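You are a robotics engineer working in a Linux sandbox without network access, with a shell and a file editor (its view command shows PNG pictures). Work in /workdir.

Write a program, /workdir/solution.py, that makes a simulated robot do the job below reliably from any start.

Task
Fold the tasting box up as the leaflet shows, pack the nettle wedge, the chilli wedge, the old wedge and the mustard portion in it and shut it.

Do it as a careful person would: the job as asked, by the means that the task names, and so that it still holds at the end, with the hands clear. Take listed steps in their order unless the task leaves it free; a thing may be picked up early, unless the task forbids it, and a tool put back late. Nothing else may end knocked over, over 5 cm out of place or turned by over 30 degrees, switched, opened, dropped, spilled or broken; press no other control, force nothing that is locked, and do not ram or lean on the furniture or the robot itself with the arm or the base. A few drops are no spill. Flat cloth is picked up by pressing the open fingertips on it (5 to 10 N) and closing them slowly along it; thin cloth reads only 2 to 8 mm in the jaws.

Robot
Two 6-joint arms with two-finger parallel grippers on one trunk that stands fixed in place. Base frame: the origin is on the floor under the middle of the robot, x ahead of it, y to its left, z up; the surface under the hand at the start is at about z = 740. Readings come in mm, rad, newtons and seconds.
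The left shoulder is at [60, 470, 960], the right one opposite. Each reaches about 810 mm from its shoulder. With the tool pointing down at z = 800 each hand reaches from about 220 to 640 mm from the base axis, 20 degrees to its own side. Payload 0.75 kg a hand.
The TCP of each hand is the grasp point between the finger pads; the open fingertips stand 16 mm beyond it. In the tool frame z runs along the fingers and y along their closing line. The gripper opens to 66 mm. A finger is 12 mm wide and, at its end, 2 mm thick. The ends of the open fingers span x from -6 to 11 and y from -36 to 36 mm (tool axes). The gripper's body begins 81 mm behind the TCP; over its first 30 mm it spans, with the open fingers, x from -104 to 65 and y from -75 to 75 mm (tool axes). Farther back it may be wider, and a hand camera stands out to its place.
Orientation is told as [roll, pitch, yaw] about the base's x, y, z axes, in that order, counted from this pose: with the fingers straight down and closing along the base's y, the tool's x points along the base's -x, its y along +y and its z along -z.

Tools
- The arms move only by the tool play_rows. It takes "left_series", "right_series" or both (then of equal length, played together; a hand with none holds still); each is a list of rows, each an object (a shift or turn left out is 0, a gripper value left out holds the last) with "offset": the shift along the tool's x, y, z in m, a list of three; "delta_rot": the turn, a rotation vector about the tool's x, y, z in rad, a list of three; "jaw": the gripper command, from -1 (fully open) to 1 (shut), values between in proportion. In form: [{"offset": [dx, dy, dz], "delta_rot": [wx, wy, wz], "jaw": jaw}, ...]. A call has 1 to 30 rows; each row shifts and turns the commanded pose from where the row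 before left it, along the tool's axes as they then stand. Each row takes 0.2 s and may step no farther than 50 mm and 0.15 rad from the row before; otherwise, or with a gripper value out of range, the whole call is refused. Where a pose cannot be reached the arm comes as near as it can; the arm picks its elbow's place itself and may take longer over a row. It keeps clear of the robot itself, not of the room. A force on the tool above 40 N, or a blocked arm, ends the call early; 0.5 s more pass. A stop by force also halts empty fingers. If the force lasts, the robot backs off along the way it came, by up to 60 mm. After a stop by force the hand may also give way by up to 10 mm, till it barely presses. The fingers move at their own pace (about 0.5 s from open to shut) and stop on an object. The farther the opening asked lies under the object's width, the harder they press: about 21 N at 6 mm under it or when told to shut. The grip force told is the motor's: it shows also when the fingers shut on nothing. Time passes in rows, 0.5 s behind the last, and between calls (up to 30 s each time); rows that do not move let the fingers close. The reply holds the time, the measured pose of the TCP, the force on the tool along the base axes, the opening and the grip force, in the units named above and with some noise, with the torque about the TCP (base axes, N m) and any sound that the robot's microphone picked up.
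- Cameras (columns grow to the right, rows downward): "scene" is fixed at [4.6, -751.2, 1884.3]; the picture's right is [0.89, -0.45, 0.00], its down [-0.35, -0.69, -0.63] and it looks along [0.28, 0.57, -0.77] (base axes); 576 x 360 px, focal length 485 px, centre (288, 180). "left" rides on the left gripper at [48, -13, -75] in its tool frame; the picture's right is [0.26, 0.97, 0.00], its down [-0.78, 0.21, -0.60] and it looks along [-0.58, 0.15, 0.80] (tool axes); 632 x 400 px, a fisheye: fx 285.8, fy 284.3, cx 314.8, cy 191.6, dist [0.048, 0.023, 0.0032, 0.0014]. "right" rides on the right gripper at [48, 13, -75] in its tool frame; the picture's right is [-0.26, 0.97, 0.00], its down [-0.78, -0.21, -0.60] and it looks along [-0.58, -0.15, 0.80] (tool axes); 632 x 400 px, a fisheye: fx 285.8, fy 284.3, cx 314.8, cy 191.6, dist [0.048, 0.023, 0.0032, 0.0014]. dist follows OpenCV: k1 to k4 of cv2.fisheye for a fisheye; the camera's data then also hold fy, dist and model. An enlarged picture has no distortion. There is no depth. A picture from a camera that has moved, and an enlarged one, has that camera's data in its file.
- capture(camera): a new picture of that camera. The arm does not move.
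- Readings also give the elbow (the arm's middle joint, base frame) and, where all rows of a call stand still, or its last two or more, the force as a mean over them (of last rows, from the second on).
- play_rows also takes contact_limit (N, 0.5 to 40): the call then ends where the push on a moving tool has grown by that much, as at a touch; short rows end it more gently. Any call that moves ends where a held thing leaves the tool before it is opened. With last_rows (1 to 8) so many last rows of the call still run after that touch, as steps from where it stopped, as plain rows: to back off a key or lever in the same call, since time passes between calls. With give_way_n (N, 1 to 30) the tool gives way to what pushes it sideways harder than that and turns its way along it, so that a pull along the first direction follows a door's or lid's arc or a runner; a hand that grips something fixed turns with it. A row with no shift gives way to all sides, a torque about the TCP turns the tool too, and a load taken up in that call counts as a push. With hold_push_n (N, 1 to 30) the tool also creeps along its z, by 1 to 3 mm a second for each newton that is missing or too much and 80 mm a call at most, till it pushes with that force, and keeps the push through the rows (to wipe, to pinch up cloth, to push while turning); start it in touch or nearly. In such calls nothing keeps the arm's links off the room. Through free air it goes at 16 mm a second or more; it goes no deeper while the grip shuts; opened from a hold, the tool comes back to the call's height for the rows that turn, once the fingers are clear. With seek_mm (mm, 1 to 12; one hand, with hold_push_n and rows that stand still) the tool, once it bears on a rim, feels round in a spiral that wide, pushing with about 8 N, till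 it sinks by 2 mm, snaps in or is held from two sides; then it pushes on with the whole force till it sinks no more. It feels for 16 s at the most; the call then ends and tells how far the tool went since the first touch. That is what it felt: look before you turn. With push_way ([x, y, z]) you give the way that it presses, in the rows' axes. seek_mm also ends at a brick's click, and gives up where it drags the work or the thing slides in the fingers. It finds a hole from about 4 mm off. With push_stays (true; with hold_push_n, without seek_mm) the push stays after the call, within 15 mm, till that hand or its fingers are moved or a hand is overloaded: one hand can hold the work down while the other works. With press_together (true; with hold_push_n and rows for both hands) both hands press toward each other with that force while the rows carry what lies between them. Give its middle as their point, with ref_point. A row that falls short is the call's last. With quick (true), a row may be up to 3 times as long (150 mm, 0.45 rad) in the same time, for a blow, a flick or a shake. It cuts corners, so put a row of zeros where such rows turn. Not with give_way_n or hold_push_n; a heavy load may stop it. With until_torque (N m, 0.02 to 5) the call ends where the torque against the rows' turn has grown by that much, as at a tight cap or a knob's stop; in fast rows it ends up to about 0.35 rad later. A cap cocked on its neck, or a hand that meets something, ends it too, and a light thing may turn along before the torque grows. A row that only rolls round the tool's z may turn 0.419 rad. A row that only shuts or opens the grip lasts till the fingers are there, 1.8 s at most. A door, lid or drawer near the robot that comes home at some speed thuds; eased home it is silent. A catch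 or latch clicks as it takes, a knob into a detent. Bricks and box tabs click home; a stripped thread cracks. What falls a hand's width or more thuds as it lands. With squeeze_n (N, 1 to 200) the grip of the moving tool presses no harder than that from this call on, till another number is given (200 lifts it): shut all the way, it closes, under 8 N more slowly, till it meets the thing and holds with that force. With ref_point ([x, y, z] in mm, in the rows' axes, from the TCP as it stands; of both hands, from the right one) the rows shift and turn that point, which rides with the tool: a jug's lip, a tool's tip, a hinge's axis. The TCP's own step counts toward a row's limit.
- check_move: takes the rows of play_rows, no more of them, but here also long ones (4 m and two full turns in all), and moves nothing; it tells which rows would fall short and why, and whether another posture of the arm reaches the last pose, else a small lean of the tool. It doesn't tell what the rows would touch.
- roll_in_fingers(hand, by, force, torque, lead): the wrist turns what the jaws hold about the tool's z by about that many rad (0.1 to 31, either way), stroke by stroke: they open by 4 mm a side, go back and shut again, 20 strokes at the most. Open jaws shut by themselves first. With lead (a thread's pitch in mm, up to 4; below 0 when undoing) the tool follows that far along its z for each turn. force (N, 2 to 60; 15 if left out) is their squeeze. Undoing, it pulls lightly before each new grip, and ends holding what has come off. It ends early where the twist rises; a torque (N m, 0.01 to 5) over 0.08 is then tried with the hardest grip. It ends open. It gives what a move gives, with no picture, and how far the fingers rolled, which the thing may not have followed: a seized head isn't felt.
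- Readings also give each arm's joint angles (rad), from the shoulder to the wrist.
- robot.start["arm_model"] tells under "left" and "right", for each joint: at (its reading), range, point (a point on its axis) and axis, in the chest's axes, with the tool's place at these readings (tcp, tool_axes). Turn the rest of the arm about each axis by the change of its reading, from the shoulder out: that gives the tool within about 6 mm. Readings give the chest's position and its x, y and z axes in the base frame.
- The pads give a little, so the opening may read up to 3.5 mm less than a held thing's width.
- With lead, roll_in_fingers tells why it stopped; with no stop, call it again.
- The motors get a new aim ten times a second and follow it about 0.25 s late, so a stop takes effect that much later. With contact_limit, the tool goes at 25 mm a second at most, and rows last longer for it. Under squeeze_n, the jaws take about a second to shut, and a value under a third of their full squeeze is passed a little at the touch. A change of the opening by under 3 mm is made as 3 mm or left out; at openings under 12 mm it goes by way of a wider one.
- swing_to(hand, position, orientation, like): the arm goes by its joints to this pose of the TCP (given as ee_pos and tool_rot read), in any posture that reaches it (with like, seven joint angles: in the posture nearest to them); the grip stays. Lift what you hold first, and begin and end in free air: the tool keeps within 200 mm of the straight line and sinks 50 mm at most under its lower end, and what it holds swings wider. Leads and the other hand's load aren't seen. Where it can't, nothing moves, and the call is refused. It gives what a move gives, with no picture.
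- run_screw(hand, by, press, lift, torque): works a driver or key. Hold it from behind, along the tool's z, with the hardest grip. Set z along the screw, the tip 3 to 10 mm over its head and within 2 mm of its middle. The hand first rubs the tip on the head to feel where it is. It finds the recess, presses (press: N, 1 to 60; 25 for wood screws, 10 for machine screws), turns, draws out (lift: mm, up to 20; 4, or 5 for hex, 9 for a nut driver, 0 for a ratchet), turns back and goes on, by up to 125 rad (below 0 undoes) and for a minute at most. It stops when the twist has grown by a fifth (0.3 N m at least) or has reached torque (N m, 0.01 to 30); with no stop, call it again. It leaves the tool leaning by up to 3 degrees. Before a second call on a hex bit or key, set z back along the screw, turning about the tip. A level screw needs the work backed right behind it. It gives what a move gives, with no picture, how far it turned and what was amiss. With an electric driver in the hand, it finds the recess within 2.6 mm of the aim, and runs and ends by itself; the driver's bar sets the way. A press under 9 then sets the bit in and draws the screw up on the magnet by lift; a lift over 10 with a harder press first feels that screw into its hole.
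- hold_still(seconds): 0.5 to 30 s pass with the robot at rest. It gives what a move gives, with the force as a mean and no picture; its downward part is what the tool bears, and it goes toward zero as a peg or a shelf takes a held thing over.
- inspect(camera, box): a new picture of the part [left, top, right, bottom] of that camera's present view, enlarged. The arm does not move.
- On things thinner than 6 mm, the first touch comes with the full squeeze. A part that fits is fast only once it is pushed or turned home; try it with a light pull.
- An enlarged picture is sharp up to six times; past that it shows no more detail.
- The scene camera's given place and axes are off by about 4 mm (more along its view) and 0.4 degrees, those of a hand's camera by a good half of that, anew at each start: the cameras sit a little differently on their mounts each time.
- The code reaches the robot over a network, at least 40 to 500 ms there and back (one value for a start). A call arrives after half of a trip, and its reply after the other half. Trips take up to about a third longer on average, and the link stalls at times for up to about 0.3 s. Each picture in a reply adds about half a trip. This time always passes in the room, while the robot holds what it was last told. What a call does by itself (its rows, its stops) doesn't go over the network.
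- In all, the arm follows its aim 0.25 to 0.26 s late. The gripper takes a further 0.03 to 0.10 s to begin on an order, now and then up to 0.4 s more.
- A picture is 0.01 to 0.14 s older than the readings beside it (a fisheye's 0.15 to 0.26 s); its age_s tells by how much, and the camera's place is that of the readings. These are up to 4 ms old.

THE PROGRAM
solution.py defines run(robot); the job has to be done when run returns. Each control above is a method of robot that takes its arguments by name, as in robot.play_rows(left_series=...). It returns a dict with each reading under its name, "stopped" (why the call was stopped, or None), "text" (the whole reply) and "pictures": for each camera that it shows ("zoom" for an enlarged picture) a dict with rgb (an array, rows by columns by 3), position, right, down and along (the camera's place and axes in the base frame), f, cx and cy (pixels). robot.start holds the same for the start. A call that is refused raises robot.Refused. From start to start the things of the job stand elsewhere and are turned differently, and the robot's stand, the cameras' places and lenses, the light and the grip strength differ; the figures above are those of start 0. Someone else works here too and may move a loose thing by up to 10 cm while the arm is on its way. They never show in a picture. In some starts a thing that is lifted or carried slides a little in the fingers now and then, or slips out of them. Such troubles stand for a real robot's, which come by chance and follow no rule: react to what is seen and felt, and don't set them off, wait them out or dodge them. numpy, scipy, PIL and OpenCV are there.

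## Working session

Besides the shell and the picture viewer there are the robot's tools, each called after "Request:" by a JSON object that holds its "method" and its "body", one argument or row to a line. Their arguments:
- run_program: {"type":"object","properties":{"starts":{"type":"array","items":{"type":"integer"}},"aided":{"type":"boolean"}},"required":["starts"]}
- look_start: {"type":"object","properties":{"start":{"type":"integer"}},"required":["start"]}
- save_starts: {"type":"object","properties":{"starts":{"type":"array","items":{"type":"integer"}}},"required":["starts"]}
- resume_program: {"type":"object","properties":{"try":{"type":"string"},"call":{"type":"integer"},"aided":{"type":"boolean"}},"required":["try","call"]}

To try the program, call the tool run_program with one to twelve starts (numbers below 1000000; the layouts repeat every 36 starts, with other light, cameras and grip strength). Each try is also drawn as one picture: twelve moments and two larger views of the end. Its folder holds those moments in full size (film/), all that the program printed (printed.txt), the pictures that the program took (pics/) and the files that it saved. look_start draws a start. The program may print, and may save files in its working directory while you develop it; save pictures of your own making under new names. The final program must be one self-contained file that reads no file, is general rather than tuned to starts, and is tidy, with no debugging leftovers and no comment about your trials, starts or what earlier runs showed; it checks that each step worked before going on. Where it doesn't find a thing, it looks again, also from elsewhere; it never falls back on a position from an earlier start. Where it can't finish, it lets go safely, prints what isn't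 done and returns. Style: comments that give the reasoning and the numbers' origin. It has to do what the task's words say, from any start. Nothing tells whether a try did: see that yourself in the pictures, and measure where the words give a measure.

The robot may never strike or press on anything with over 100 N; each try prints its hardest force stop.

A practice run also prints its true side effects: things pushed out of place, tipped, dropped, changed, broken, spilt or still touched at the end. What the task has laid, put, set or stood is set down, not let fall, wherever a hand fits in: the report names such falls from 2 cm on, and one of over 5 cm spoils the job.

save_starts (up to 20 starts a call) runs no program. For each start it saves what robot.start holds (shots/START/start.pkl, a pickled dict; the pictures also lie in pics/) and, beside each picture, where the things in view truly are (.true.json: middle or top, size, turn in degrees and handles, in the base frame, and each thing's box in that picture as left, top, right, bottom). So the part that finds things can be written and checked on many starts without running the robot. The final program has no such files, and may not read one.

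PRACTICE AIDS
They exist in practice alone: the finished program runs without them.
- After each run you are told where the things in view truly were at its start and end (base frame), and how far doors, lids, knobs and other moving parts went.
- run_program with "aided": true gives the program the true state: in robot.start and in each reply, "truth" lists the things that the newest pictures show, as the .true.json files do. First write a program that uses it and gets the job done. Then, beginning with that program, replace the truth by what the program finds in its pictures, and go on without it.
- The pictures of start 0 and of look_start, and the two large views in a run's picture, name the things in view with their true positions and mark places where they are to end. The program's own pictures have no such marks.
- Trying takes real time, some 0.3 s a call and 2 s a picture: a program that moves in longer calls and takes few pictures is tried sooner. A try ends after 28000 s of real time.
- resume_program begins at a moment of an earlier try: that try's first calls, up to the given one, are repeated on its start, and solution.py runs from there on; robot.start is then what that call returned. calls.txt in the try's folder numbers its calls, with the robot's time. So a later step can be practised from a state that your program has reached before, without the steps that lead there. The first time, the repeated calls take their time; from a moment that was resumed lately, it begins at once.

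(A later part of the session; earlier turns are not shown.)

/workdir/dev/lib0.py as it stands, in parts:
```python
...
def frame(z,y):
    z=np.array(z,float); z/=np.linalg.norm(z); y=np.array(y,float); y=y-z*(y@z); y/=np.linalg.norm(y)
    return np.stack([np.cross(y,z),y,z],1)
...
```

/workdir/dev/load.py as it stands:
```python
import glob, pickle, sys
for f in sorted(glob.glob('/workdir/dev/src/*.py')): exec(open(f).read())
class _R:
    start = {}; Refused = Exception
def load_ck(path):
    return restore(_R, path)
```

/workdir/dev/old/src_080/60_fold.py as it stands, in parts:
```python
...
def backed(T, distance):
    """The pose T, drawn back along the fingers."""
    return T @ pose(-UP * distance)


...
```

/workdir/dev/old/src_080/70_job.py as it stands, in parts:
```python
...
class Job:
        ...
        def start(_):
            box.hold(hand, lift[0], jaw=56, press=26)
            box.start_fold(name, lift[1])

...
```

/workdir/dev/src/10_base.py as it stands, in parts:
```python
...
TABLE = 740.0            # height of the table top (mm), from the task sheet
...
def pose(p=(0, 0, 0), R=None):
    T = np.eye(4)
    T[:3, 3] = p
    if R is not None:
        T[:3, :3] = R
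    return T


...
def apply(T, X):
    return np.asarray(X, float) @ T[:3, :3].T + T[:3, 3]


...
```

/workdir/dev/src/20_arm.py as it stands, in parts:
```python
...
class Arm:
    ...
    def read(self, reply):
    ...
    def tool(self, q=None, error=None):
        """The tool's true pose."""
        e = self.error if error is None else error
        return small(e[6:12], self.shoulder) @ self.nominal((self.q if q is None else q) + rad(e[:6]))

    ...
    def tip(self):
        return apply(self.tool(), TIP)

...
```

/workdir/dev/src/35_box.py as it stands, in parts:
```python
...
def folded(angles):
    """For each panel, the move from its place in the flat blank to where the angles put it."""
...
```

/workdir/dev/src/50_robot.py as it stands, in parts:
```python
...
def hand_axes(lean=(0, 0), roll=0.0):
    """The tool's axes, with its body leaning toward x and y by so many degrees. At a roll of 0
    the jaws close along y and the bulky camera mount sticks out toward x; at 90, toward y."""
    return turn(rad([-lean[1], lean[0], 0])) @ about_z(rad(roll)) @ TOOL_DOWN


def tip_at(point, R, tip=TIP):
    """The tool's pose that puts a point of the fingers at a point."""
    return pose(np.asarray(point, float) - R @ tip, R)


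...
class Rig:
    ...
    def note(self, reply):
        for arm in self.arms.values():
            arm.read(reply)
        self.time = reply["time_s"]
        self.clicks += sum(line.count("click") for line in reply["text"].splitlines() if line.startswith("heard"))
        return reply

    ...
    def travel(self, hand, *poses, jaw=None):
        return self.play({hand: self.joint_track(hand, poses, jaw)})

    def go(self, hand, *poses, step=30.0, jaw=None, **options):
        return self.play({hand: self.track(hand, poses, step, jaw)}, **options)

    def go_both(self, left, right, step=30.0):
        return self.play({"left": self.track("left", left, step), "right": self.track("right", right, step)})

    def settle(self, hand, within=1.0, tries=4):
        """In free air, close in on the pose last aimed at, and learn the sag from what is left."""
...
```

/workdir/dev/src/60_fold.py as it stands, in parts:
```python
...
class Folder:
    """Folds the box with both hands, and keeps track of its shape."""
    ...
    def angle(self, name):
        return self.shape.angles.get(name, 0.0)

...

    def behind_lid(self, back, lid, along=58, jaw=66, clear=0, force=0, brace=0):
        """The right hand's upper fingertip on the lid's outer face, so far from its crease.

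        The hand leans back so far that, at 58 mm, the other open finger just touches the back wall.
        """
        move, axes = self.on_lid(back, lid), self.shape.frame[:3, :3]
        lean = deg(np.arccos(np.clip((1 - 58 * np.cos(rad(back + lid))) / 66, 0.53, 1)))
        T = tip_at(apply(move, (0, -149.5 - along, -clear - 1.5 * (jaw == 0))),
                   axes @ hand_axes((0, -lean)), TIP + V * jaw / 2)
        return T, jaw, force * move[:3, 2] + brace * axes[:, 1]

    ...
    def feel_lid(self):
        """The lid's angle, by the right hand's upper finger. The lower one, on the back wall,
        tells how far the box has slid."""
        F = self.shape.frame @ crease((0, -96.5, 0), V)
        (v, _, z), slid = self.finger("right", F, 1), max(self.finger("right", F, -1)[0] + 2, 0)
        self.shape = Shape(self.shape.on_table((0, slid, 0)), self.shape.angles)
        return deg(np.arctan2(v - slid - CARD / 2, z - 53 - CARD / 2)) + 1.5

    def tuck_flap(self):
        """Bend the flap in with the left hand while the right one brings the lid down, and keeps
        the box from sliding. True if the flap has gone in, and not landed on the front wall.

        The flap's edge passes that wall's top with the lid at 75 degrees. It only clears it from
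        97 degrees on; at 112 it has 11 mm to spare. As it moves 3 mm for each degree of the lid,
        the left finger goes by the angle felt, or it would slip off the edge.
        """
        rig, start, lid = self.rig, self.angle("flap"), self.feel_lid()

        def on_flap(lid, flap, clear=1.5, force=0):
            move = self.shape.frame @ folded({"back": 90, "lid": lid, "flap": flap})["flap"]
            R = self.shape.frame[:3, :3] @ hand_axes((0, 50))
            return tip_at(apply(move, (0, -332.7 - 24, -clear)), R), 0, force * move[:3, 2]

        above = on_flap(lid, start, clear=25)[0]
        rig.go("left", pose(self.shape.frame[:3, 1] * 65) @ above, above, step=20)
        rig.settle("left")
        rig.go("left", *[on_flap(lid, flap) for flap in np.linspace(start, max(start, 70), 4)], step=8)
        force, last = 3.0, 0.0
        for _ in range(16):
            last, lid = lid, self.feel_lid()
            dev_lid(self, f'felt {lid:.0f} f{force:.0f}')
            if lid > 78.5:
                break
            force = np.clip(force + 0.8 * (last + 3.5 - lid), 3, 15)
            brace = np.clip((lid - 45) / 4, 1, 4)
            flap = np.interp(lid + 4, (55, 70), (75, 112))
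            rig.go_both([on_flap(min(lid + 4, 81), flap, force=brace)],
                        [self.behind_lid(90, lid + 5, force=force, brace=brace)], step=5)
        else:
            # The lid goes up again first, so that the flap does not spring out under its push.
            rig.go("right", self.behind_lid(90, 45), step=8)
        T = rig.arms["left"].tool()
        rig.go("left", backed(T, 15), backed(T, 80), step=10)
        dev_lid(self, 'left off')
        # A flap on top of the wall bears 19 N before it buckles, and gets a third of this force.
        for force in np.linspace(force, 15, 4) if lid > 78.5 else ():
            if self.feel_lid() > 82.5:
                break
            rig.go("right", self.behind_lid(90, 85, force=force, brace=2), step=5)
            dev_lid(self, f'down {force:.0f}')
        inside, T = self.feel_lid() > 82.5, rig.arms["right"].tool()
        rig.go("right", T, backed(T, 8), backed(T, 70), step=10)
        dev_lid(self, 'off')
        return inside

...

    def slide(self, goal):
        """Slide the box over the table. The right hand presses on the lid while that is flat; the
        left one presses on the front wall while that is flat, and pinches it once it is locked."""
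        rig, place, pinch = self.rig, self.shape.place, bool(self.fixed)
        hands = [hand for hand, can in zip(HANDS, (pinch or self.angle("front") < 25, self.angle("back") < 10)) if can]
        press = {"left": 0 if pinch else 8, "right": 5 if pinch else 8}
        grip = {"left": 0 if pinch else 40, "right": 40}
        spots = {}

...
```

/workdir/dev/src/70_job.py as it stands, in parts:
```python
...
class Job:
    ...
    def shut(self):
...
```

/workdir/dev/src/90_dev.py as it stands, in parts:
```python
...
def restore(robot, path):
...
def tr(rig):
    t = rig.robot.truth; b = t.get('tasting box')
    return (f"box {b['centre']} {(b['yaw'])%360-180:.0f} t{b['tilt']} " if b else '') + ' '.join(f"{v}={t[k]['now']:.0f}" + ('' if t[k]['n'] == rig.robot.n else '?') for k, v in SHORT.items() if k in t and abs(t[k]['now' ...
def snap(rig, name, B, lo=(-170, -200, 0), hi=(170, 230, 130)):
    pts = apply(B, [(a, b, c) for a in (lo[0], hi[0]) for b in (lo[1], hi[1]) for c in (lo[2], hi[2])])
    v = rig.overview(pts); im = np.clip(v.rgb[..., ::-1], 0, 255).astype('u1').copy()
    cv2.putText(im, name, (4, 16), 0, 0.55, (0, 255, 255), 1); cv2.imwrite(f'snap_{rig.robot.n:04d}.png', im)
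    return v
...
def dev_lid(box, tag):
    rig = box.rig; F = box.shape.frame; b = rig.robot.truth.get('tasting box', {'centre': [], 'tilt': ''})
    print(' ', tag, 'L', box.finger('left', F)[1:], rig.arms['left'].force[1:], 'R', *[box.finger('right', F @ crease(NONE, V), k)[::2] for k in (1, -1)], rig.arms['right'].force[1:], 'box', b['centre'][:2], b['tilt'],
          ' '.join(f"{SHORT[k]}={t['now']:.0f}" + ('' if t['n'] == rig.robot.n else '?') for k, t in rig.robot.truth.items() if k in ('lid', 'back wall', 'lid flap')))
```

```bash
cd /workdir; cat dev/exp/d1.py dev/exp/e45.py dev/exp/whole.py dev/build.sh; ls -t dev/exp | head -5
```

```text
def run(robot):
    base = {**LOCKED, 'front': 90, 'near side': 90, 'far side': 90, 'near back ear': 92, 'far back ear': 92, 'near wing': 93, 'far wing': 93, 'flap': 62}
    global dev_lid
    for place in ((385, 0, 0), (370, 15, 0.05), (400, 15, -0.05), (370, -15, 0)):
      for ang in ({'back': 22, 'lid': 10}, {'back': 52, 'lid': 57}):
        print('==', place, ang)
        f = fresh(place, {**base, **ang}); f.middle = -50; f.withdraw(); f.rig.devang = None; f.rig.wide0 = 0
        def dev_lid(b, tag):
            if place[1] == 0: F = b.shape.frame @ crease(NONE, V); print('  ', tag, *[b.finger('right', F, k)[::2] for k in (1, -1)], b.finger('left', F)[::2])
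        f.push_lid(); print(f.tuck_flap()); f.press_lid(); f.withdraw()
def run(robot):
    job, ex = restore(robot, '/workdir/runs/082_start69/ck_edge0.pkl'); rig = job.rig; box = job.box
    _n = dev_note
    def note(f, hand, F, tag):
        _n(f, hand, F, tag); print('      wrist', rig.arms['left'].force, rig.arms['right'].force, 'R tip', apply(inverse(box.shape.frame), rig.arms['right'].tip()), 'dq', deg(rig.arms['left'].q - rig.arms['left'].aim))
        if tag in ('in 46', 'down'): snap(rig, tag, box.shape.frame, (-60, -80, 0), (60, 150, 170)); shot(rig, 'right', tag)
        if tag == 'w38': raise Trouble('enough')
    globals()['dev_note'] = note
    box.hold("right", (0, -35), jaw=50, tilt=22)
    box.roll_front()
_run = run
Rig.watch = False
def run(robot):
    tap = Tap(robot)
    try: _run(tap)
    finally:
        class R: robot = tap
        r = tap.capture(camera='scene'); print('END', r.get('time_s'), tap.n, tr(R))
#!/bin/bash
cd /workdir; cat dev/src/*.py $1 > solution.py; echo 'run = quiet(run)' >> solution.py; python3 -m py_compile solution.py
d3.py
d2.py
d1.py
e46.py
e45.py
```

```bash
cd /workdir; timeout 550 python3 dev/dry.py dev/exp/d1.py 2>&1 | cut -c1-170 | head -70
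cat > dev/exp/e47.py <<'EOF'
CK = '/workdir/runs/087_start53/ck_raised.pkl'
def run(robot):
    job, ex = restore(robot, CK); rig = job.rig; box = job.box
    print(rig.arms['left'].q - np.delete(robot.start['left_joint angles'], 2) * rig.arms['left'].signs)
    job.bring = lambda *a: None
    job.shut()
    snap(rig, 'end', box.shape.frame)
    print('DONE', tr(rig))
EOF
dev/build.sh dev/exp/e47.py
```

```text
== (385, 0, 0) {'back': 22, 'lid': 10}
   lid 55 [-49.8  88.8] [-98.3  44.1] [99. 46.]
   felt 54 f3 [-50.   88.8] [-98.5  44.1] [ 73.5 150.6]
   felt 58 f6 [-47.7  85.3] [-98.5  43.2] [ 76.2 134.2]
   felt 63 f5 [-45.7  81.6] [-98.5  42.1] [ 78.  118.7]
   felt 67 f5 [-43.9  77.8] [-98.5  40.7] [ 78.1 103.9]
   felt 71 f4 [-42.3  73.7] [-98.5  39. ] [77.8 89.9]
   felt 76 f3 [-41.1  69.4] [-98.5  36.8] [79.9 76.3]
   felt 81 f3 [-40.2  64.8] [-98.5  33.9] [81.  62.1]
   left off [-40.2  64.8] [-98.5  33.9] [142.3 113.5]
   down 3 [-38.8  60.8] [-97.6  30.8] [142.3 113.5]
   off [-71.6 123.2] [-130.3   93.2] [141.4 113.5]
True
   press 85 2 [37.7 69.1] [37.7 69.1] [141.4 113.5]
   press 87 2 [38.2 64.4] [38.2 64.4] [141.4 113.5]
   press 88 2 [38.3 62. ] [38.3 62. ] [141.4 113.5]
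   press 89 2 [38.4 59.7] [38.4 59.7] [141.4 113.5]
   press 90 2 [38.5 57.3] [38.5 57.3] [141.4 113.5]
   held [38.5 57.3] [38.5 57.3] [141.4 113.5]
== (385, 0, 0) {'back': 52, 'lid': 57}
   lid 55 [-49.8  88.8] [-98.3  44.1] [99. 46.]
   felt 54 f3 [-50.   88.8] [-98.5  44.1] [ 73.5 150.6]
   felt 58 f6 [-47.7  85.3] [-98.5  43.2] [ 76.2 134.2]
   felt 63 f5 [-45.7  81.6] [-98.5  42.1] [ 78.  118.7]
   felt 67 f5 [-43.9  77.8] [-98.5  40.7] [ 78.1 103.9]
   felt 71 f4 [-42.3  73.7] [-98.5  39. ] [77.8 89.9]
   felt 76 f3 [-41.1  69.4] [-98.5  36.8] [79.9 76.3]
   felt 81 f3 [-40.2  64.8] [-98.5  33.9] [81.  62.1]
   left off [-40.2  64.8] [-98.5  33.9] [142.3 113.5]
   down 3 [-38.8  60.8] [-97.6  30.8] [142.3 113.5]
   off [-71.6 123.2] [-130.3   93.2] [141.4 113.5]
True
   press 85 2 [37.7 69.1] [37.7 69.1] [141.4 113.5]
   press 87 2 [38.2 64.4] [38.2 64.4] [141.4 113.5]
   press 88 2 [38.3 62. ] [38.3 62. ] [141.4 113.5]
   press 89 2 [38.4 59.7] [38.4 59.7] [141.4 113.5]
   press 90 2 [38.5 57.3] [38.5 57.3] [141.4 113.5]
   held [38.5 57.3] [38.5 57.3] [141.4 113.5]
== (370, 15, 0.05) {'back': 22, 'lid': 10}
True
== (370, 15, 0.05) {'back': 52, 'lid': 57}
True
== (400, 15, -0.05) {'back': 22, 'lid': 10}
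True
== (400, 15, -0.05) {'back': 52, 'lid': 57}
True
== (370, -15, 0) {'back': 22, 'lid': 10}
True
== (370, -15, 0) {'back': 52, 'lid': 57}
True
left [-50. -10.  79. -96.  37. -11.] [-16.  36. 127.  -1.  72.  50.]
right [-15. -11.  56.   1.  32. -66.] [ 54.  51. 129.  98.  77.  48.]
```

```bash
cd /workdir; python3 - <<'EOF'
p='dev/src/60_fold.py'; s=open(p).read()
s=s.replace("force, last = 3.0, 0.0\n","force, expected = 3.0, lid\n").replace("            last, lid = lid, self.feel_lid()\n","            lid = self.feel_lid()\n")
s=s.replace("force = np.clip(force + 0.8 * (last + 3.5 - lid), 3, 15)","force, expected = np.clip(force + 0.8 * (expected - lid), 3, 15), lid + 3.5")
open(p,'w').write(s)
EOF
sed -i '/left_joint angles/d' dev/exp/e47.py; dev/build.sh dev/exp/e47.py
```

```text
(no output)
```

Request:
{"method": "resume_program", "body": {
  "try": "087_start53",
  "call": 841,
  "aided": true
}}

```text
start 53: the program ran to its end; ended at 1726 s after 0 calls; force stops 0; side effects: none; picture: runs/088_start53/film.png
truly, at the start (base frame, mm): tasting box middle [441.0, 60.0, 741.0], turned 156.0 degrees; nettle wedge middle [576.0, 305.0, 752.0], turned -167.0 degrees; tasting box inside top [440.0, 59.0, 743.0], turned 156.0 degrees; chilli wedge middle [359.0, 374.0, 752.0], turned -44.0 degrees; old wedge middle [469.0, -383.0, 752.0], turned 156.0 degrees; mustard portion middle [621.0, -387.0, 752.0], turned 162.0 degrees; tasting box right lid wing middle [242.0, -119.0, 741.0], turned to 0.0 degrees (shut 90.0, open 0.0); tasting box right back ear middle [283.0, -3.0, 741.0], turned to 0.0 degrees (shut 90.0, open 0.0); tasting box lid middle [342.0, -160.0, 741.0], turned to 0.0 degrees (shut 90.0, open 0.0); tasting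 box right side middle [333.0, 108.0, 741.0], turned to 0.0 degrees (shut 90.0, open 0.0); tasting box back wall middle [390.0, -52.0, 741.0], turned to -0.0 degrees (shut 90.0, open 0.0); tasting box lid flap middle [295.0, -264.0, 741.0], turned to 0.0 degrees (shut 90.0, open 0.0); tasting box right front ear middle [383.0, 220.0, 741.0], turned to -0.0 degrees (shut 90.0, open 0.0); tasting box left lid wing middle [439.0, -207.0, 741.0], turned to 0.0 degrees (shut 90.0, open 0.0); tasting box left back ear middle [498.0, -100.0, 741.0], turned to 0.0 degrees (shut 90.0, open 0.0); tasting box front wall middle [491.0, 173.0, 741.0], turned to -0.0 degrees (shut 90.0, open 0.0)
truly, at the end (base frame, mm): tasting box middle [389.0, 7.0, 741.0], turned -179.0 degrees; nettle wedge middle [425.0, 42.0, 755.0], turned 46.0 degrees; tasting box inside top [389.0, 5.0, 743.0], turned -179.0 degrees; chilli wedge middle [354.0, 38.0, 755.0], turned 136.0 degrees; old wedge middle [426.0, -29.0, 755.0], turned -45.0 degrees; mustard portion middle [348.0, -36.0, 755.0], turned 162.0 degrees; tasting box right lid wing middle [306.0, -220.0, 818.0], turned to 92.3 degrees (shut 90.0, open 0.0); tasting box lid flap middle [393.0, -308.0, 853.0], turned to 67.3 degrees (shut 90.0, open 0.0); tasting box wall top middle [387.0, 100.0, 795.0], turned to 85.7 degrees (shut 90.0, open 0.0); tasting box lid middle [392.0, -223.0, 797.0], turned to -1.4 degrees (shut 90.0, open 0.0); tasting box left lid wing middle [478.0, -217.0, 818.0], turned to 91.5 degrees (shut 90.0, open 0.0); tasting box inner wall middle [387.0, 97.0, 769.0], turned to 93.5 degrees (shut 90.0, open 0.0); tasting box front wall middle [387.0, 104.0, 768.0], turned to 89.5 degrees (shut 90.0, open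 0.0); tasting box right front ear middle [325.0, 99.0, 768.0], turned to 89.6 degrees (shut 90.0, open 0.0); tasting box left front ear middle [449.0, 101.0, 768.0], turned to 89.6 degrees (shut 90.0, open 0.0); tasting box right back ear middle [327.0, -87.0, 768.0], turned to 90.1 degrees (shut 90.0, open 0.0)
truly, parts that move: tasting box right lid wing turns from 90 (shut) to 0 (open) degrees: 0 at the start, 0 to 154.8 on the way, 92.3 at the end; tasting box right back ear turns from 90 (shut) to 0 (open) degrees: 0 at the start, -47.5 to 153.1 on the way, 90.1 at the end; tasting box lid turns from 90 (shut) to 0 (open) degrees: 0 at the start, -1.4 to 14.6 on the way, -1.4 at the end; tasting box right side turns from 90 (shut) to 0 (open) degrees: 0 at the start, 0 to 151.7 on the way, 89.1 at the end; tasting box back wall turns from 90 (shut) to 0 (open) degrees: -0 at the start, -0.7 to 0.1 on the way, -0 at the end; tasting box lid flap turns from 90 (shut) to 0 (open) degrees: 0 at the start, 0 to 123.6 on the way, 67.3 at the end; tasting box right front ear turns from 90 (shut) to 0 (open) degrees: -0 at the start, -47.6 to 153.2 on the way, 89.6 at the end; tasting box left lid wing turns from 90 (shut) to 0 (open) degrees: 0 at the start, 0 to 158.1 on the way, 91.5 at the end
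```

```bash
cd /workdir; ls runs/088_start53; cat runs/088_start53/log.txt runs/088_start53/printed.txt | cut -c1-200
```

```text
calls.txt
ck_back.pkl
film
film.png
log.txt
pics
printed.txt
solution.py
EXC AttributeError("Can't get local object 'run.<locals>.<lambda>'") [('run', 2273), ('shut', 2086), ('checkpoint', 2140)]
```

```bash
cd /workdir; sed -i 's/^    job.bring = lambda \*a: None/    job.bring = globals()["checkpoint"] = lambda *a: None/' dev/exp/e47.py; dev/build.sh dev/exp/e47.py; cat dev/exp/e47.py
```

```text
CK = '/workdir/runs/087_start53/ck_raised.pkl'
def run(robot):
    job, ex = restore(robot, CK); rig = job.rig; box = job.box
    job.bring = globals()["checkpoint"] = lambda *a: None
    job.shut()
    snap(rig, 'end', box.shape.frame)
    print('DONE', tr(rig))
```

Request:
{"method": "resume_program", "body": {
  "try": "087_start53",
  "call": 841,
  "aided": true
}}

```text
start 53: the program ran to its end; ended at 1816 s after 39 calls; force stops 0; side effects: none; picture: runs/089_start53/film.png
truly, at the start (base frame, mm): tasting box middle [441.0, 60.0, 741.0], turned 156.0 degrees; nettle wedge middle [576.0, 305.0, 752.0], turned -167.0 degrees; tasting box inside top [440.0, 59.0, 743.0], turned 156.0 degrees; chilli wedge middle [359.0, 374.0, 752.0], turned -44.0 degrees; old wedge middle [469.0, -383.0, 752.0], turned 156.0 degrees; mustard portion middle [621.0, -387.0, 752.0], turned 162.0 degrees; tasting box right lid wing middle [242.0, -119.0, 741.0], turned to 0.0 degrees (shut 90.0, open 0.0); tasting box right back ear middle [283.0, -3.0, 741.0], turned to 0.0 degrees (shut 90.0, open 0.0); tasting box lid middle [342.0, -160.0, 741.0], turned to 0.0 degrees (shut 90.0, open 0.0); tasting box right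 side middle [333.0, 108.0, 741.0], turned to 0.0 degrees (shut 90.0, open 0.0); tasting box back wall middle [390.0, -52.0, 741.0], turned to -0.0 degrees (shut 90.0, open 0.0); tasting box lid flap middle [295.0, -264.0, 741.0], turned to 0.0 degrees (shut 90.0, open 0.0); tasting box right front ear middle [383.0, 220.0, 741.0], turned to -0.0 degrees (shut 90.0, open 0.0); tasting box left lid wing middle [439.0, -207.0, 741.0], turned to 0.0 degrees (shut 90.0, open 0.0); tasting box left back ear middle [498.0, -100.0, 741.0], turned to 0.0 degrees (shut 90.0, open 0.0); tasting box front wall middle [491.0, 173.0, 741.0], turned to -0.0 degrees (shut 90.0, open 0.0)
truly, at the end (base frame, mm): tasting box middle [384.0, 199.0, 741.0], turned -180.0 degrees; nettle wedge middle [421.0, 224.0, 755.0], turned 44.0 degrees; tasting box inside top [384.0, 197.0, 743.0], turned -180.0 degrees; chilli wedge middle [352.0, 222.0, 755.0], turned 135.0 degrees; old wedge middle [420.0, 155.0, 755.0], turned -46.0 degrees; mustard portion middle [342.0, 147.0, 755.0], turned 161.0 degrees; tasting box wall top middle [384.0, 293.0, 795.0], turned to 85.7 degrees (shut 90.0, open 0.0); tasting box front wall middle [384.0, 296.0, 768.0], turned to 89.5 degrees (shut 90.0, open 0.0); tasting box inner wall middle [384.0, 289.0, 769.0], turned to 93.5 degrees (shut 90.0, open 0.0); tasting box lid flap middle [385.0, 113.0, 967.0], turned to 72.7 degrees (shut 90.0, open 0.0); tasting box right side middle [292.0, 199.0, 768.0], turned to 89.1 degrees (shut 90.0, open 0.0); tasting box right lid wing middle [298.0, 100.0, 873.0], turned to 91.2 degrees (shut 90.0, open 0.0); tasting box left side middle [476.0, 199.0, 768.0], turned to 89.9 degrees (shut 90.0, open 0.0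); tasting box lid middle [385.0, 79.0, 872.0], turned to 48.2 degrees (shut 90.0, open 0.0); tasting box left lid wing middle [471.0, 101.0, 873.0], turned to 91.1 degrees (shut 90.0, open 0.0); tasting box right back ear middle [322.0, 106.0, 768.0], turned to 90.1 degrees (shut 90.0, open 0.0)
truly, parts that move: tasting box right lid wing turns from 90 (shut) to 0 (open) degrees: 0 at the start, 0 to 92.3 on the way, 91.2 at the end; tasting box right back ear turns from 90 (shut) to 0 (open) degrees: 0 at the start, 0 to 92.5 on the way, 90.1 at the end; tasting box lid turns from 90 (shut) to 0 (open) degrees: 0 at the start, -1.4 to 85.5 on the way, 48.2 at the end; tasting box right side turns from 90 (shut) to 0 (open) degrees: 0 at the start, 0 to 89.1 on the way, 89.1 at the end; tasting box back wall turns from 90 (shut) to 0 (open) degrees: -0 at the start, -0 to 90.5 on the way, 49 at the end; tasting box lid flap turns from 90 (shut) to 0 (open) degrees: 0 at the start, 0 to 116.6 on the way, 72.7 at the end; tasting box right front ear turns from 90 (shut) to 0 (open) degrees: -0 at the start, -0 to 89.6 on the way, 89.6 at the end; tasting box left lid wing turns from 90 (shut) to 0 (open) degrees: 0 at the start, 0 to 91.5 on the way, 91.1 at the end
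EXC Trouble('the right hand cannot reach [470. 238. 986.]') [('run', 2273), ('shut', 2089), ('until', 1945), ('see', 1102), ('withdraw', 1095), ('joint_track', 899)]
```

```bash
cd /workdir; cat $(ls -d runs/*_start53 | tail -1)/log.txt | cut -c1-200
```

```text
   !! call 846 {'r.fbase-flap': -2, 'r.rail-flap': 5}
  lid 55 L [99.3 45.4] [1.8 2.4] R [-49.7  91.3] [-97.8  46.1] [-3.2 -0.9] box [389.0, 7.0] 0 FL=67 LID=52 BW=90
  felt 50 f3 L [ 68.3 156.9] [3.6 2.2] R [-50.6  93.6] [-98.5  48.5] [-1.2 -0.6] box [388.0, 11.0] 0 FL=76 LID=50 BW=90
  felt 53 f4 L [ 68.8 149.4] [-0.4  3. ] R [-49.9  89.9] [-98.5  45.2] [-5.2  3.5] box [386.0, 14.0] 0 FL=77 LID=53 BW=90
  felt 57 f4 L [ 72.6 137.6] [-0.2  2.6] R [-48.1  86.9] [-98.5  44.2] [-6.7  3.4] box [387.0, 19.0] 0 FL=83 LID=57 BW=90
  felt 61 f4 L [ 75.  124.8] [0.3 3.4] R [-46.6  83.4] [-98.5  42.7] [-7.6  3.4] box [387.0, 23.0] 0 FL=91 LID=61 BW=90
  felt 64 f4 L [ 76.1 111.7] [1.5 2.9] R [-44.9  80.8] [-98.5  42.3] [-7.9  3.7] box [386.0, 27.0] 0 FL=101 LID=64 BW=90
  felt 66 f5 L [ 75.1 100.2] [1.9 1.7] R [-43.7  78.5] [-98.5  41.7] [-10.3   5.7] box [386.0, 31.0] 0 FL=110 LID=66 BW=90
  felt 69 f5 L [74.6 93.6] [0.5 2.5] R [-42.7  76.6] [-98.5  41.3] [-9.9  5.3] box [387.0, 36.0] 0 FL=116 LID=68 BW=90
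  felt 71 f6 L [75.7 86.3] [0.9 2.1] R [-42.   74.6] [-98.5  40.4] [-10.4   6.5] box [386.0, 41.0] 0 FL=116 LID=70 BW=90
  felt 73 f7 L [76.1 80.2] [1.1 1.6] R [-41.6  72.6] [-98.5  39.1] [-10.1   7.1] box [386.0, 45.0] 0 FL=116 LID=72 BW=90
  felt 75 f9 L [77.6 73.3] [2.3 2. ] R [-41.1  70.4] [-98.5  37.8] [-9.7  8.7] box [386.0, 49.0] 0 FL=115 LID=75 BW=90
  felt 78 f10 L [79.3 66.5] [1.  0.9] R [-40.4  67.5] [-98.5  36.2] [-10.2   8.9] box [386.0, 53.0] 0 FL=115 LID=77 BW=90
  felt 81 f10 L [79.2 59.8] [1.3 0.4] R [-40.  65.] [-98.5  34.5] [-10.4  10.2] box [386.0, 56.0] 0 FL=117 LID=80 BW=90
  left off L [141.5 111.5] [-1.5 -2.8] R [-35.9  59.2] [-94.7  29.1] [-5.   4.6] box [381.0, 60.0] 0 FL=94 LID=86 BW=90
  off L [138.  111.6] [-1.9 -2.9] R [-69.1 122.5] [-127.8   92.2] [ 5.9 -2.4] box [380.0, 62.0] 0 FL=73 LID=56 BW=68
   !! call 867 {'r.fbase-lid': -11}
   !! call 868 {'r.fbase-lid': 3}
  press 85 2 L [138.3 111.8] [-1. -3.] R [39.3 82.8] [39.3 82.8] [-8.9  9.1] box [384.0, 199.0] 0 FL=73 LID=57 BW=66
  held L [138.9 112.5] [-0.7 -1.5] R [37.6 83.2] [37.6 83.2] [ 6.9 -2.3] box [384.0, 199.0] 0 FL=73 LID=57 BW=65
   !! call 873 {'l.fbase-flap': -11}
SEE 876 [387.9  53.    0.3] n56 fS=92(90) fBE=101(92) nS=90(89) nBE=96(90) FW=91(90) fW=92(91) nW=95(91) FL=19(73) BW=87(49) LID=39(48) box [384.0, 199.0, 741.0] 0 t0 n
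EXC Trouble('the right hand cannot reach [470. 238. 986.]') [('run', 2273), ('shut', 2089), ('until', 1945), ('see', 1102), ('withdraw', 1095), ('joint_track', 899)]
```

```bash
cd /workdir; grep -l "off L" runs/0[0-8]*/log.txt | while read f; do echo $f; grep -E -B1 -A1 "  off L" $f | cut -c1-150 | grep -E "down|off" ; done | tail -70
```

```text
runs/079_start21/log.txt
runs/080_start21/log.txt
runs/086_start41/log.txt
  down 13 L [84.4 59.6] [ 2.3 -0.4] R [-35.   63.7] [-93.5  33.1] [ 0.1 10.9] box [387.0, 11.0] 0 LID=85 BW=87 FL=116
  off L [146.6 109.6] [-2.2 -3.1] R [-67.2 117.6] [-125.5   87.7] [ 3.8 -2.2] box [381.0, 9.0] 0 LID=94 BW=88 FL=86
runs/086_start43/log.txt
  down 10 L [86.9 59.6] [1.9 0.4] R [-34.   62.5] [-92.5  32. ] [-3.7 10.4] box [391.0, 14.0] 0 LID=86 BW=87 FL=117
  off L [149.7 111.6] [-2.2 -2.7] R [-65.7 114.4] [-124.5   84.4] [ 3.8 -2.7] box [391.0, 13.0] 0 LID=94 BW=88 FL=86
runs/086_start44/log.txt
  down 10 L [86.  59.4] [ 3.  -0.3] R [-36.   62.8] [-94.8  32.8] [0.8 8.5] box [396.0, 14.0] 0 LID=85 BW=87 FL=111
  off L [146.8 109.8] [-2.4 -3.1] R [-70.6 118.6] [-129.8   89.5] [ 4.7 -2.7] box [395.0, 12.0] 0 LID=92 BW=88 FL=88
runs/086_start46/log.txt
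  down 13 L [86.  60.8] [2.5 1.3] R [-34.9  63.2] [-93.5  33. ] [1.  9.4] box [397.0, 8.0] 0 LID=85 BW=87 FL=113
  off L [147.2 112.2] [-2.9 -3.8] R [-69.1 119.2] [-128.2   90.2] [ 4.8 -2.3] box [395.0, 6.0] 0 LID=94 BW=88 FL=86
runs/086_start47/log.txt
  down 10 L [84.9 59.4] [ 3.  -0.7] R [-35.6  63. ] [-94.3  33. ] [-3.2 11.2] box [392.0, 14.0] 0 LID=85 FL=117 BW=87
  off L [146.7 110.4] [-2.3 -2.6] R [-70.2 119.1] [-128.8   89.8] [ 4.6 -2.8] box [391.0, 13.0] 0 LID=92 FL=88 BW=88
runs/086_start49/log.txt
  down 10 L [86.4 59.5] [ 0.8 -0.2] R [-33.5  62.4] [-92.2  32.4] [-3.5  9.7] box [391.0, 8.0] 0 BW=88 LID=84 FL=118
  off L [147.8 112. ] [-1.3 -3.4] R [-64.7 117.1] [-123.9   88.1] [ 4.  -2.5] box [391.0, 7.0] 0 BW=88 LID=93 FL=87
runs/086_start51/log.txt
  down 10 L [85.4 59.7] [1.6 1.1] R [-35.   62.9] [-93.4  32.1] [0.3 9.3] box [392.0, 8.0] 0 LID=85 FL=115 BW=87
  off L [146.3 111.3] [-2.9 -2.8] R [-68.3 118.1] [-126.8   87.9] [ 4.  -2.2] box [391.0, 6.0] 0 LID=92 FL=88 BW=88
runs/086_start52/log.txt
  down 7 L [86.4 59.3] [1.4 1. ] R [-37.5  62.6] [-96.2  32.6] [0.  6.1] box [391.0, 8.0] 0 LID=86 BW=87 FL=107
  off L [147.4 110.2] [-3.6 -2.9] R [-71.7 122.4] [-130.4   92.4] [ 3.9 -2.1] box [391.0, 7.0] 0 LID=88 BW=87 FL=90
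runs/087_start42/log.txt
  down 13 L [85.8 59.8] [ 0.6 -0.4] R [-33.9  62.5] [-92.5  32.3] [ 0.7 11.5] box [394.0, 19.0] 0 BW=87 LID=86 FL=117
  off L [145.1 112.8] [-3.1 -3.5] R [-66.6 115.3] [-125.6   85.9] [ 3.6 -3. ] box [393.0, 17.0] 0 BW=88 LID=94 FL=86
runs/087_start47/log.txt
  down 13 L [87.2 59.3] [2.6 0.1] R [-36.2  62. ] [-94.7  31.6] [-0.1 11.8] box [394.0, 12.0] 0 LID=86 FL=114 BW=87
  off L [148.5 110.1] [-3. -3.] R [-69.1 114.7] [-128.1   85.4] [ 4.2 -1.9] box [391.0, 10.0] 0 LID=94 FL=86 BW=88
runs/087_start53/log.txt
  down 13 L [87.3 55.7] [ 0.9 -2.8] R [-29.6  74.6] [-87.5  43.1] [-1.3 18.4] box [387.0, 18.0] 0 LID=70 BW=90 FL=104
  off L [148.6 106.8] [-2.6 -3.4] R [-64.7 121.2] [-123.    91.4] [ 4.2 -1.8] box [383.0, 13.0] 0 LID=56 BW=68 FL=26
  down 13 L [81. 62.] [-0.6  1.8] R [-24.5  88.7] [-80.4  57.1] [-5.4 33.9] box [383.0, 6.0] 0 LID=88 BW=91 FL=19
  off L [142.6 112. ] [-3.2 -3.1] R [-56.  151.6] [-113.   118.7] [ 5.  -1.6] box [383.0, 7.0] 0 LID=59 BW=82 FL=26
  down 13 L [82.6 61.1] [0.3 2.3] R [-25.   88.4] [-80.3  56.9] [-5.2 33.6] box [392.0, -2.0] 0 LID=88 BW=91 FL=16
  off L [146.3 110.9] [-2.4 -3. ] R [-56.3 150.8] [-113.  118.] [ 4.2 -1.9] box [392.0, -1.0] 0 LID=60 BW=82 FL=26
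  down 13 L [83.4 62.7] [-2.   2.5] R [-25.2  88.6] [-81.1  56.7] [-5.2 36.1] box [393.0, -15.0] 0 LID=88 BW=91 FL=9
  off L [146.  114.5] [-2.3 -3.2] R [-56.  151.1] [-113.3  118.3] [ 4.5 -0.9] box [394.0, -15.0] 0 LID=61 BW=83 FL=26
runs/087_start54/log.txt
  down 13 L [85.5 59.5] [1.3 0.4] R [-35.3  62.9] [-93.9  32.9] [-1.5 10.8] box [391.0, 11.0] 0 BW=87 LID=85 FL=116
  off L [146.4 110.7] [-3.2 -3.8] R [-67.  117.3] [-126.3   88.5] [ 4.4 -2.3] box [388.0, 8.0] 0 BW=88 LID=94 FL=86
runs/087_start55/log.txt
  down 7 L [88.3 59.4] [1.7 1. ] R [-35.4  62. ] [-94.1  31.8] [-2.4  5.7] box [386.0, 6.0] 0 BW=87 LID=86 FL=108
  off L [151.6 110.7] [-1.9 -3.3] R [-67.8 123.3] [-126.4   93. ] [ 2.2 -2.1] box [386.0, 5.0] 0 BW=87 LID=88 FL=90
runs/087_start59/log.txt
  down 13 L [85.4 60.3] [0.2 1.7] R [-40.9  54.4] [-100.    25.2] [0.8 3.9] box [390.0, 1.0] 0 LID=93 BW=88 FL=86
  off L [146.4 111. ] [-2.9 -3. ] R [-74. 118.] [-133.    89.1] [ 4.3 -2.1] box [390.0, 1.0] 0 LID=94 BW=88 FL=86
runs/087_start60/log.txt
  down 7 L [86.5 59.6] [ 1.6 -0.4] R [-35.5  62.9] [-94.1  32.8] [-2.4  8.9] box [392.0, 16.0] 0 BW=87 LID=86 FL=113
  off L [147.5 112.1] [-1.9 -4.3] R [-67.9 119. ] [-127.    89.7] [ 4.5 -3.3] box [392.0, 14.0] 0 BW=88 LID=92 FL=88
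runs/087_start61/log.txt
  down 10 L [84.6 58.9] [ 1.7 -0.9] R [-34.3  63. ] [-92.7  32.5] [-3.7 10.5] box [392.0, 13.0] 0 LID=84 BW=89 FL=121
  off L [145.4 110.5] [-1.4 -3.7] R [-66.7 115.1] [-125.1   85.3] [ 4.5 -2.5] box [391.0, 13.0] 0 LID=93 BW=88 FL=87
runs/087_start62/log.txt
  down 13 L [87.9 59. ] [ 2.7 -0.3] R [-36.1  61.2] [-94.8  31. ] [-2. 11.] box [387.0, 13.0] 0 LID=87 BW=87 FL=111
  off L [150.  110.7] [-2.8 -2.2] R [-68.5 115.6] [-127.5   86. ] [ 4.  -2.4] box [384.0, 11.0] 0 LID=94 BW=88 FL=86
runs/089_start53/log.txt
  left off L [141.5 111.5] [-1.5 -2.8] R [-35.9  59.2] [-94.7  29.1] [-5.   4.6] box [381.0, 60.0] 0 FL=94 LID=86 BW=90
  off L [138.  111.6] [-1.9 -2.9] R [-69.1 122.5] [-127.8   92.2] [ 5.9 -2.4] box [380.0, 62.0] 0 FL=73 LID=56 BW=68
```

```bash
cd /workdir; python3 - <<'EOF'
p='dev/src/60_fold.py'; s=open(p).read()
a=s.index("    def tuck_flap(self):"); b=s.index("    def slide(self, goal):")
new='''    def tuck_flap(self):
        """Bend the flap in with the left hand while the right one brings the lid down. True if
        the flap has got inside the front wall; the right hand then still holds the lid.

        The flap's edge passes that wall's top with the lid at 75 degrees. It only clears it from
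        97 degrees on; at 110 it has 10 mm to spare. As it moves 3 mm for each degree of the lid,
        the left finger goes by the angle felt, or it would slip off the edge.
        """
        rig, start, lid = self.rig, self.angle("flap"), self.feel_lid()

        def on_flap(lid, flap, clear=1.5, force=0):
            move = self.shape.frame @ folded({"back": 90, "lid": lid, "flap": flap})["flap"]
            R = self.shape.frame[:3, :3] @ hand_axes((0, 50))
            return tip_at(apply(move, (0, -332.7 - 24, -clear)), R), 0, force * move[:3, 2]

        above = on_flap(lid, start, clear=25)[0]
        rig.go("left", pose(self.shape.frame[:3, 1] * 65) @ above, above, step=20)
        rig.settle("left")
        rig.go("left", *[on_flap(lid, flap) for flap in np.linspace(start, max(start, 70), 4)], step=8)
        force, expected = 3.0, lid
        for _ in range(18):
            lid = self.feel_lid()
            dev_lid(self, f'felt {lid:.0f} f{force:.0f}')
            if lid > 78.5:
                break
            force, expected = np.clip(force + 0.8 * (expected - lid), 3, 15), lid + 3.5
            flap = np.interp(lid + 4, (55, 70), (75, 110))
            rig.go_both([on_flap(min(lid + 4, 81), flap, force=np.clip((lid - 45) / 4, 1, 3.5))],
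                        [self.behind_lid(90, lid + 5, force=force)], step=5)
        else:
            # The lid goes up again first, so that the flap does not spring out under its push.
            rig.go("right", self.behind_lid(90, 45), backed(self.behind_lid(90, 45)[0], 70), step=8)
        T = rig.arms["left"].tool()
        rig.go("left", backed(T, 15), backed(T, 80), step=10)
        dev_lid(self, 'left off')
        return lid > 78.5

    def press_lid(self):
        """Press the lid level with the walls, and hold it while its creases creep. It is the flap,
        springing against the front wall, that then keeps it shut."""
        rig, arm = self.rig, self.rig.arms["right"]
        if arm.tip()[2] > TABLE + 120:
            rig.travel("right", backed(self.behind_lid(90, 70)[0], 70), jaw=66)
            rig.go("right", self.behind_lid(90, 70), step=15)
        # The flap bears 19 N before it buckles, and gets a third of this force.
        for force in (6, 8, 10, 12, 14, 16):
            rig.go("right", self.behind_lid(90, 89, force=force), step=5)
            dev_lid(self, f'down {force}')
            if self.feel_lid() > 89:
                break
        rig.note(rig.robot.hold_still(seconds=10))
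        dev_lid(self, 'held')
        T = arm.tool()
        rig.go("right", T, backed(T, 8), backed(T, 70), step=10)
        dev_lid(self, 'off')

'''
s=s[:a]+new+s[b:]
s=s.replace("def behind_lid(self, back, lid, along=58, jaw=66, clear=0, force=0, brace=0):","def behind_lid(self, back, lid, along=58, jaw=66, clear=0, force=0):")
s=s.replace("return T, jaw, force * move[:3, 2] + brace * axes[:, 1]","return T, jaw, force * move[:3, 2] + axes[:, 1] * (force > 2)")
open(p,'w').write(s)
EOF
dev/build.sh dev/exp/e47.py
```

```text
(no output)
```

Request:
{"method": "resume_program", "body": {
  "try": "087_start53",
  "call": 841,
  "aided": true
}}

```text
start 53: the program ran to its end; ended at 1801 s after 29 calls; force stops 0; side effects: none; picture: runs/090_start53/film.png
truly, at the start (base frame, mm): tasting box middle [441.0, 60.0, 741.0], turned 156.0 degrees; nettle wedge middle [576.0, 305.0, 752.0], turned -167.0 degrees; tasting box inside top [440.0, 59.0, 743.0], turned 156.0 degrees; chilli wedge middle [359.0, 374.0, 752.0], turned -44.0 degrees; old wedge middle [469.0, -383.0, 752.0], turned 156.0 degrees; mustard portion middle [621.0, -387.0, 752.0], turned 162.0 degrees; tasting box right lid wing middle [242.0, -119.0, 741.0], turned to 0.0 degrees (shut 90.0, open 0.0); tasting box right back ear middle [283.0, -3.0, 741.0], turned to 0.0 degrees (shut 90.0, open 0.0); tasting box lid middle [342.0, -160.0, 741.0], turned to 0.0 degrees (shut 90.0, open 0.0); tasting box right side middle [333.0, 108.0, 741.0], turned to 0.0 degrees (shut 90.0, open 0.0); tasting box back wall middle [390.0, -52.0, 741.0], turned to -0.0 degrees (shut 90.0, open 0.0); tasting box lid flap middle [295.0, -264.0, 741.0], turned to 0.0 degrees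 (shut 90.0, open 0.0); tasting box right front ear middle [383.0, 220.0, 741.0], turned to -0.0 degrees (shut 90.0, open 0.0); tasting box left lid wing middle [439.0, -207.0, 741.0], turned to 0.0 degrees (shut 90.0, open 0.0); tasting box left back ear middle [498.0, -100.0, 741.0], turned to 0.0 degrees (shut 90.0, open 0.0); tasting box front wall middle [491.0, 173.0, 741.0], turned to -0.0 degrees (shut 90.0, open 0.0)
truly, at the end (base frame, mm): tasting box wall top middle [388.0, 117.0, 795.0], turned to 85.7 degrees (shut 90.0, open 0.0); tasting box lid flap middle [388.0, 108.0, 783.0], turned to 89.7 degrees (shut 90.0, open 0.0); tasting box lid middle [388.0, 16.0, 800.0], turned to 89.2 degrees (shut 90.0, open 0.0); tasting box inner wall middle [388.0, 113.0, 769.0], turned to 93.5 degrees (shut 90.0, open 0.0); tasting box front wall middle [388.0, 120.0, 768.0], turned to 89.5 degrees (shut 90.0, open 0.0); tasting box right lid wing middle [302.0, 21.0, 779.0], turned to 92.3 degrees (shut 90.0, open 0.0); tasting box back wall middle [388.0, -75.0, 768.0], turned to 87.4 degrees (shut 90.0, open 0.0); tasting box right side middle [296.0, 23.0, 768.0], turned to 89.3 degrees (shut 90.0, open 0.0); tasting box left lid wing middle [474.0, 20.0, 779.0], turned to 91.5 degrees (shut 90.0, open 0.0); tasting box left side middle [480.0, 23.0, 768.0], turned to 89.9 degrees (shut 90.0, open 0.0)
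truly, parts that move: tasting box right lid wing turns from 90 (shut) to 0 (open) degrees: 0 at the start, 0 to 92.3 on the way, 92.3 at the end; tasting box right back ear turns from 90 (shut) to 0 (open) degrees: 0 at the start, 0 to 91.6 on the way, 89.5 at the end; tasting box lid turns from 90 (shut) to 0 (open) degrees: 0 at the start, -1.4 to 90.2 on the way, 89.2 at the end; tasting box right side turns from 90 (shut) to 0 (open) degrees: 0 at the start, 0 to 89.3 on the way, 89.3 at the end; tasting box back wall turns from 90 (shut) to 0 (open) degrees: -0 at the start, -0 to 90.5 on the way, 87.4 at the end; tasting box lid flap turns from 90 (shut) to 0 (open) degrees: 0 at the start, 0 to 104.4 on the way, 89.7 at the end; tasting box right front ear turns from 90 (shut) to 0 (open) degrees: -0 at the start, -0 to -0 on the way, -0 at the end; tasting box left lid wing turns from 90 (shut) to 0 (open) degrees: 0 at the start, 0 to 91.5 on the way, 91.5 at the end
DONE box [388.0, 23.0, 741.0] 0 t0 nS=89 fS=90? nBE=90 fBE=90? FW=90 WT=86 IW=94 BW=87 LID=89 nW=92 fW=92 FL=90
```

```bash
cd /workdir; cat $(ls -d runs/*_start53 | tail -1)/log.txt | cut -c1-200
```

```text
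   !! call 846 {'r.fbase-flap': -2, 'r.rail-flap': 5}
  lid 55 L [99.5 45.8] [1.9 2.5] R [-49.5  91. ] [-97.7  45.9] [-2.9 -0.7] box [388.0, 7.0] 0 FL=67 LID=52 BW=90
  felt 50 f3 L [ 69.2 155.9] [3.7 2.4] R [-50.7  93.1] [-98.5  48.3] [-1.6 -0.5] box [388.0, 11.0] 0 FL=76 LID=50 BW=90
  felt 54 f4 L [ 70.2 147.9] [-0.7  3.4] R [-49.9  89.6] [-98.5  45.3] [-5.1  3.6] box [387.0, 14.0] 0 FL=78 LID=54 BW=90
  felt 57 f5 L [ 73.7 137.1] [-0.8  2.4] R [-48.2  86.9] [-98.5  44.1] [-7.   4.1] box [387.0, 16.0] 0 FL=81 LID=57 BW=90
  felt 61 f5 L [ 77.4 125.2] [-0.7  3. ] R [-46.6  82.9] [-98.5  42.5] [-6.7  3.5] box [387.0, 18.0] 0 FL=84 LID=61 BW=90
  felt 65 f4 L [ 79.1 110.5] [1.5 2.5] R [-44.8  79.6] [-98.5  41.5] [-6.8  3.9] box [388.0, 20.0] 0 FL=95 LID=65 BW=90
  felt 69 f4 L [81.3 97.2] [2.3 2.4] R [-43.2  75.6] [-98.5  39.9] [-8.1  5.4] box [388.0, 20.0] 0 FL=100 LID=69 BW=90
  felt 73 f3 L [82.5 83.4] [2.3 2.7] R [-41.8  72.4] [-98.5  39. ] [-8.8  5.4] box [388.0, 20.0] 0 FL=102 LID=72 BW=90
  felt 77 f3 L [83.5 73. ] [1.3 3.1] R [-41.2  68.2] [-98.9  36.1] [-8.9  5. ] box [388.0, 20.0] 0 FL=104 LID=77 BW=90
  felt 81 f3 L [84.1 60.9] [1.3 2.3] R [-40.3  64.5] [-98.5  33.9] [-7.5  3.9] box [388.0, 21.0] 0 FL=104 LID=81 BW=90
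  left off L [147.2 112.3] [-1.5 -3.3] R [-39.5  64.5] [-97.9  33.8] [-6.6  3.9] box [388.0, 21.0] 0 FL=96 LID=81 BW=90
  down 6 L [147.3 112.3] [-1.8 -2.7] R [-39.   55.4] [-97.8  25.9] [-4.7  3.7] box [388.0, 22.0] 0 FL=90 LID=90 BW=90
  held L [147.3 112.8] [-1.8 -2.1] R [-39.2  54.8] [-97.8  25.5] [-3.9  3.4] box [388.0, 22.0] 0 FL=90 LID=90 BW=90
  off L [147.4 113. ] [-1.8 -2.3] R [-68.3 116.3] [-126.8   87. ] [ 4.5 -2.5] box [388.0, 23.0] 0 FL=90 LID=89 BW=87
SEE 869 [392.4  23.    0.1] n450 fS=93(90) fBE=101(90) nS=89(89) nBE=95(90) FW=89(90) fW=95(92) nW=95(92) FL=72(90) BW=88(87) LID=89(89) box [388.0, 23.0, 741.0] 0 t0 nS
DONE box [388.0, 23.0, 741.0] 0 t0 nS=89 fS=90? nBE=90 fBE=90? FW=90 WT=86 IW=94 BW=87 LID=89 nW=92 fW=92 FL=90
```

```bash
cd /workdir; python3 - <<'EOF'
p='dev/src/60_fold.py'; s=open(p).read()
s=s.replace("flap = np.interp(lid + 4, (55, 70), (75, 110))","flap = np.interp(lid + 4, (55, 70), (75, 114))")
s=s.replace('''        # The flap bears 19 N before it buckles, and gets a third of this force.
''','''        # The back wall leans back by 2 degrees afterwards, so the lid goes that far past level. The
        # flap then meets the floor; it bears 19 N before it buckles, and gets a third of this force.
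''')
s=s.replace("self.behind_lid(90, 89, force=force)","self.behind_lid(90, 91, force=force)").replace("if self.feel_lid() > 89:","if self.feel_lid() > 91.5:")
open(p,'w').write(s)
EOF
cat > dev/exp/e48.py <<'EOF'
CK = '/workdir/runs/087_start53/ck_raised.pkl'
def run(robot):
    job, ex = restore(robot, CK); rig = job.rig; box = job.box
    job.bring = globals()["checkpoint"] = lambda *a: None
    real = Folder.press_lid; n = [0]
    def fake(self):
        n[0] += 1
        if n[0] > 1: return real(self)
        T = rig.arms['right'].tool(); rig.go('right', T, backed(T, 8), backed(T, 70), step=10); dev_lid(self, 'FAKE off')
    Folder.press_lid = fake
    job.shut()
    snap(rig, 'end', box.shape.frame)
    print('DONE', tr(rig))
EOF
dev/build.sh dev/exp/e48.py
```

```text
(no output)
```

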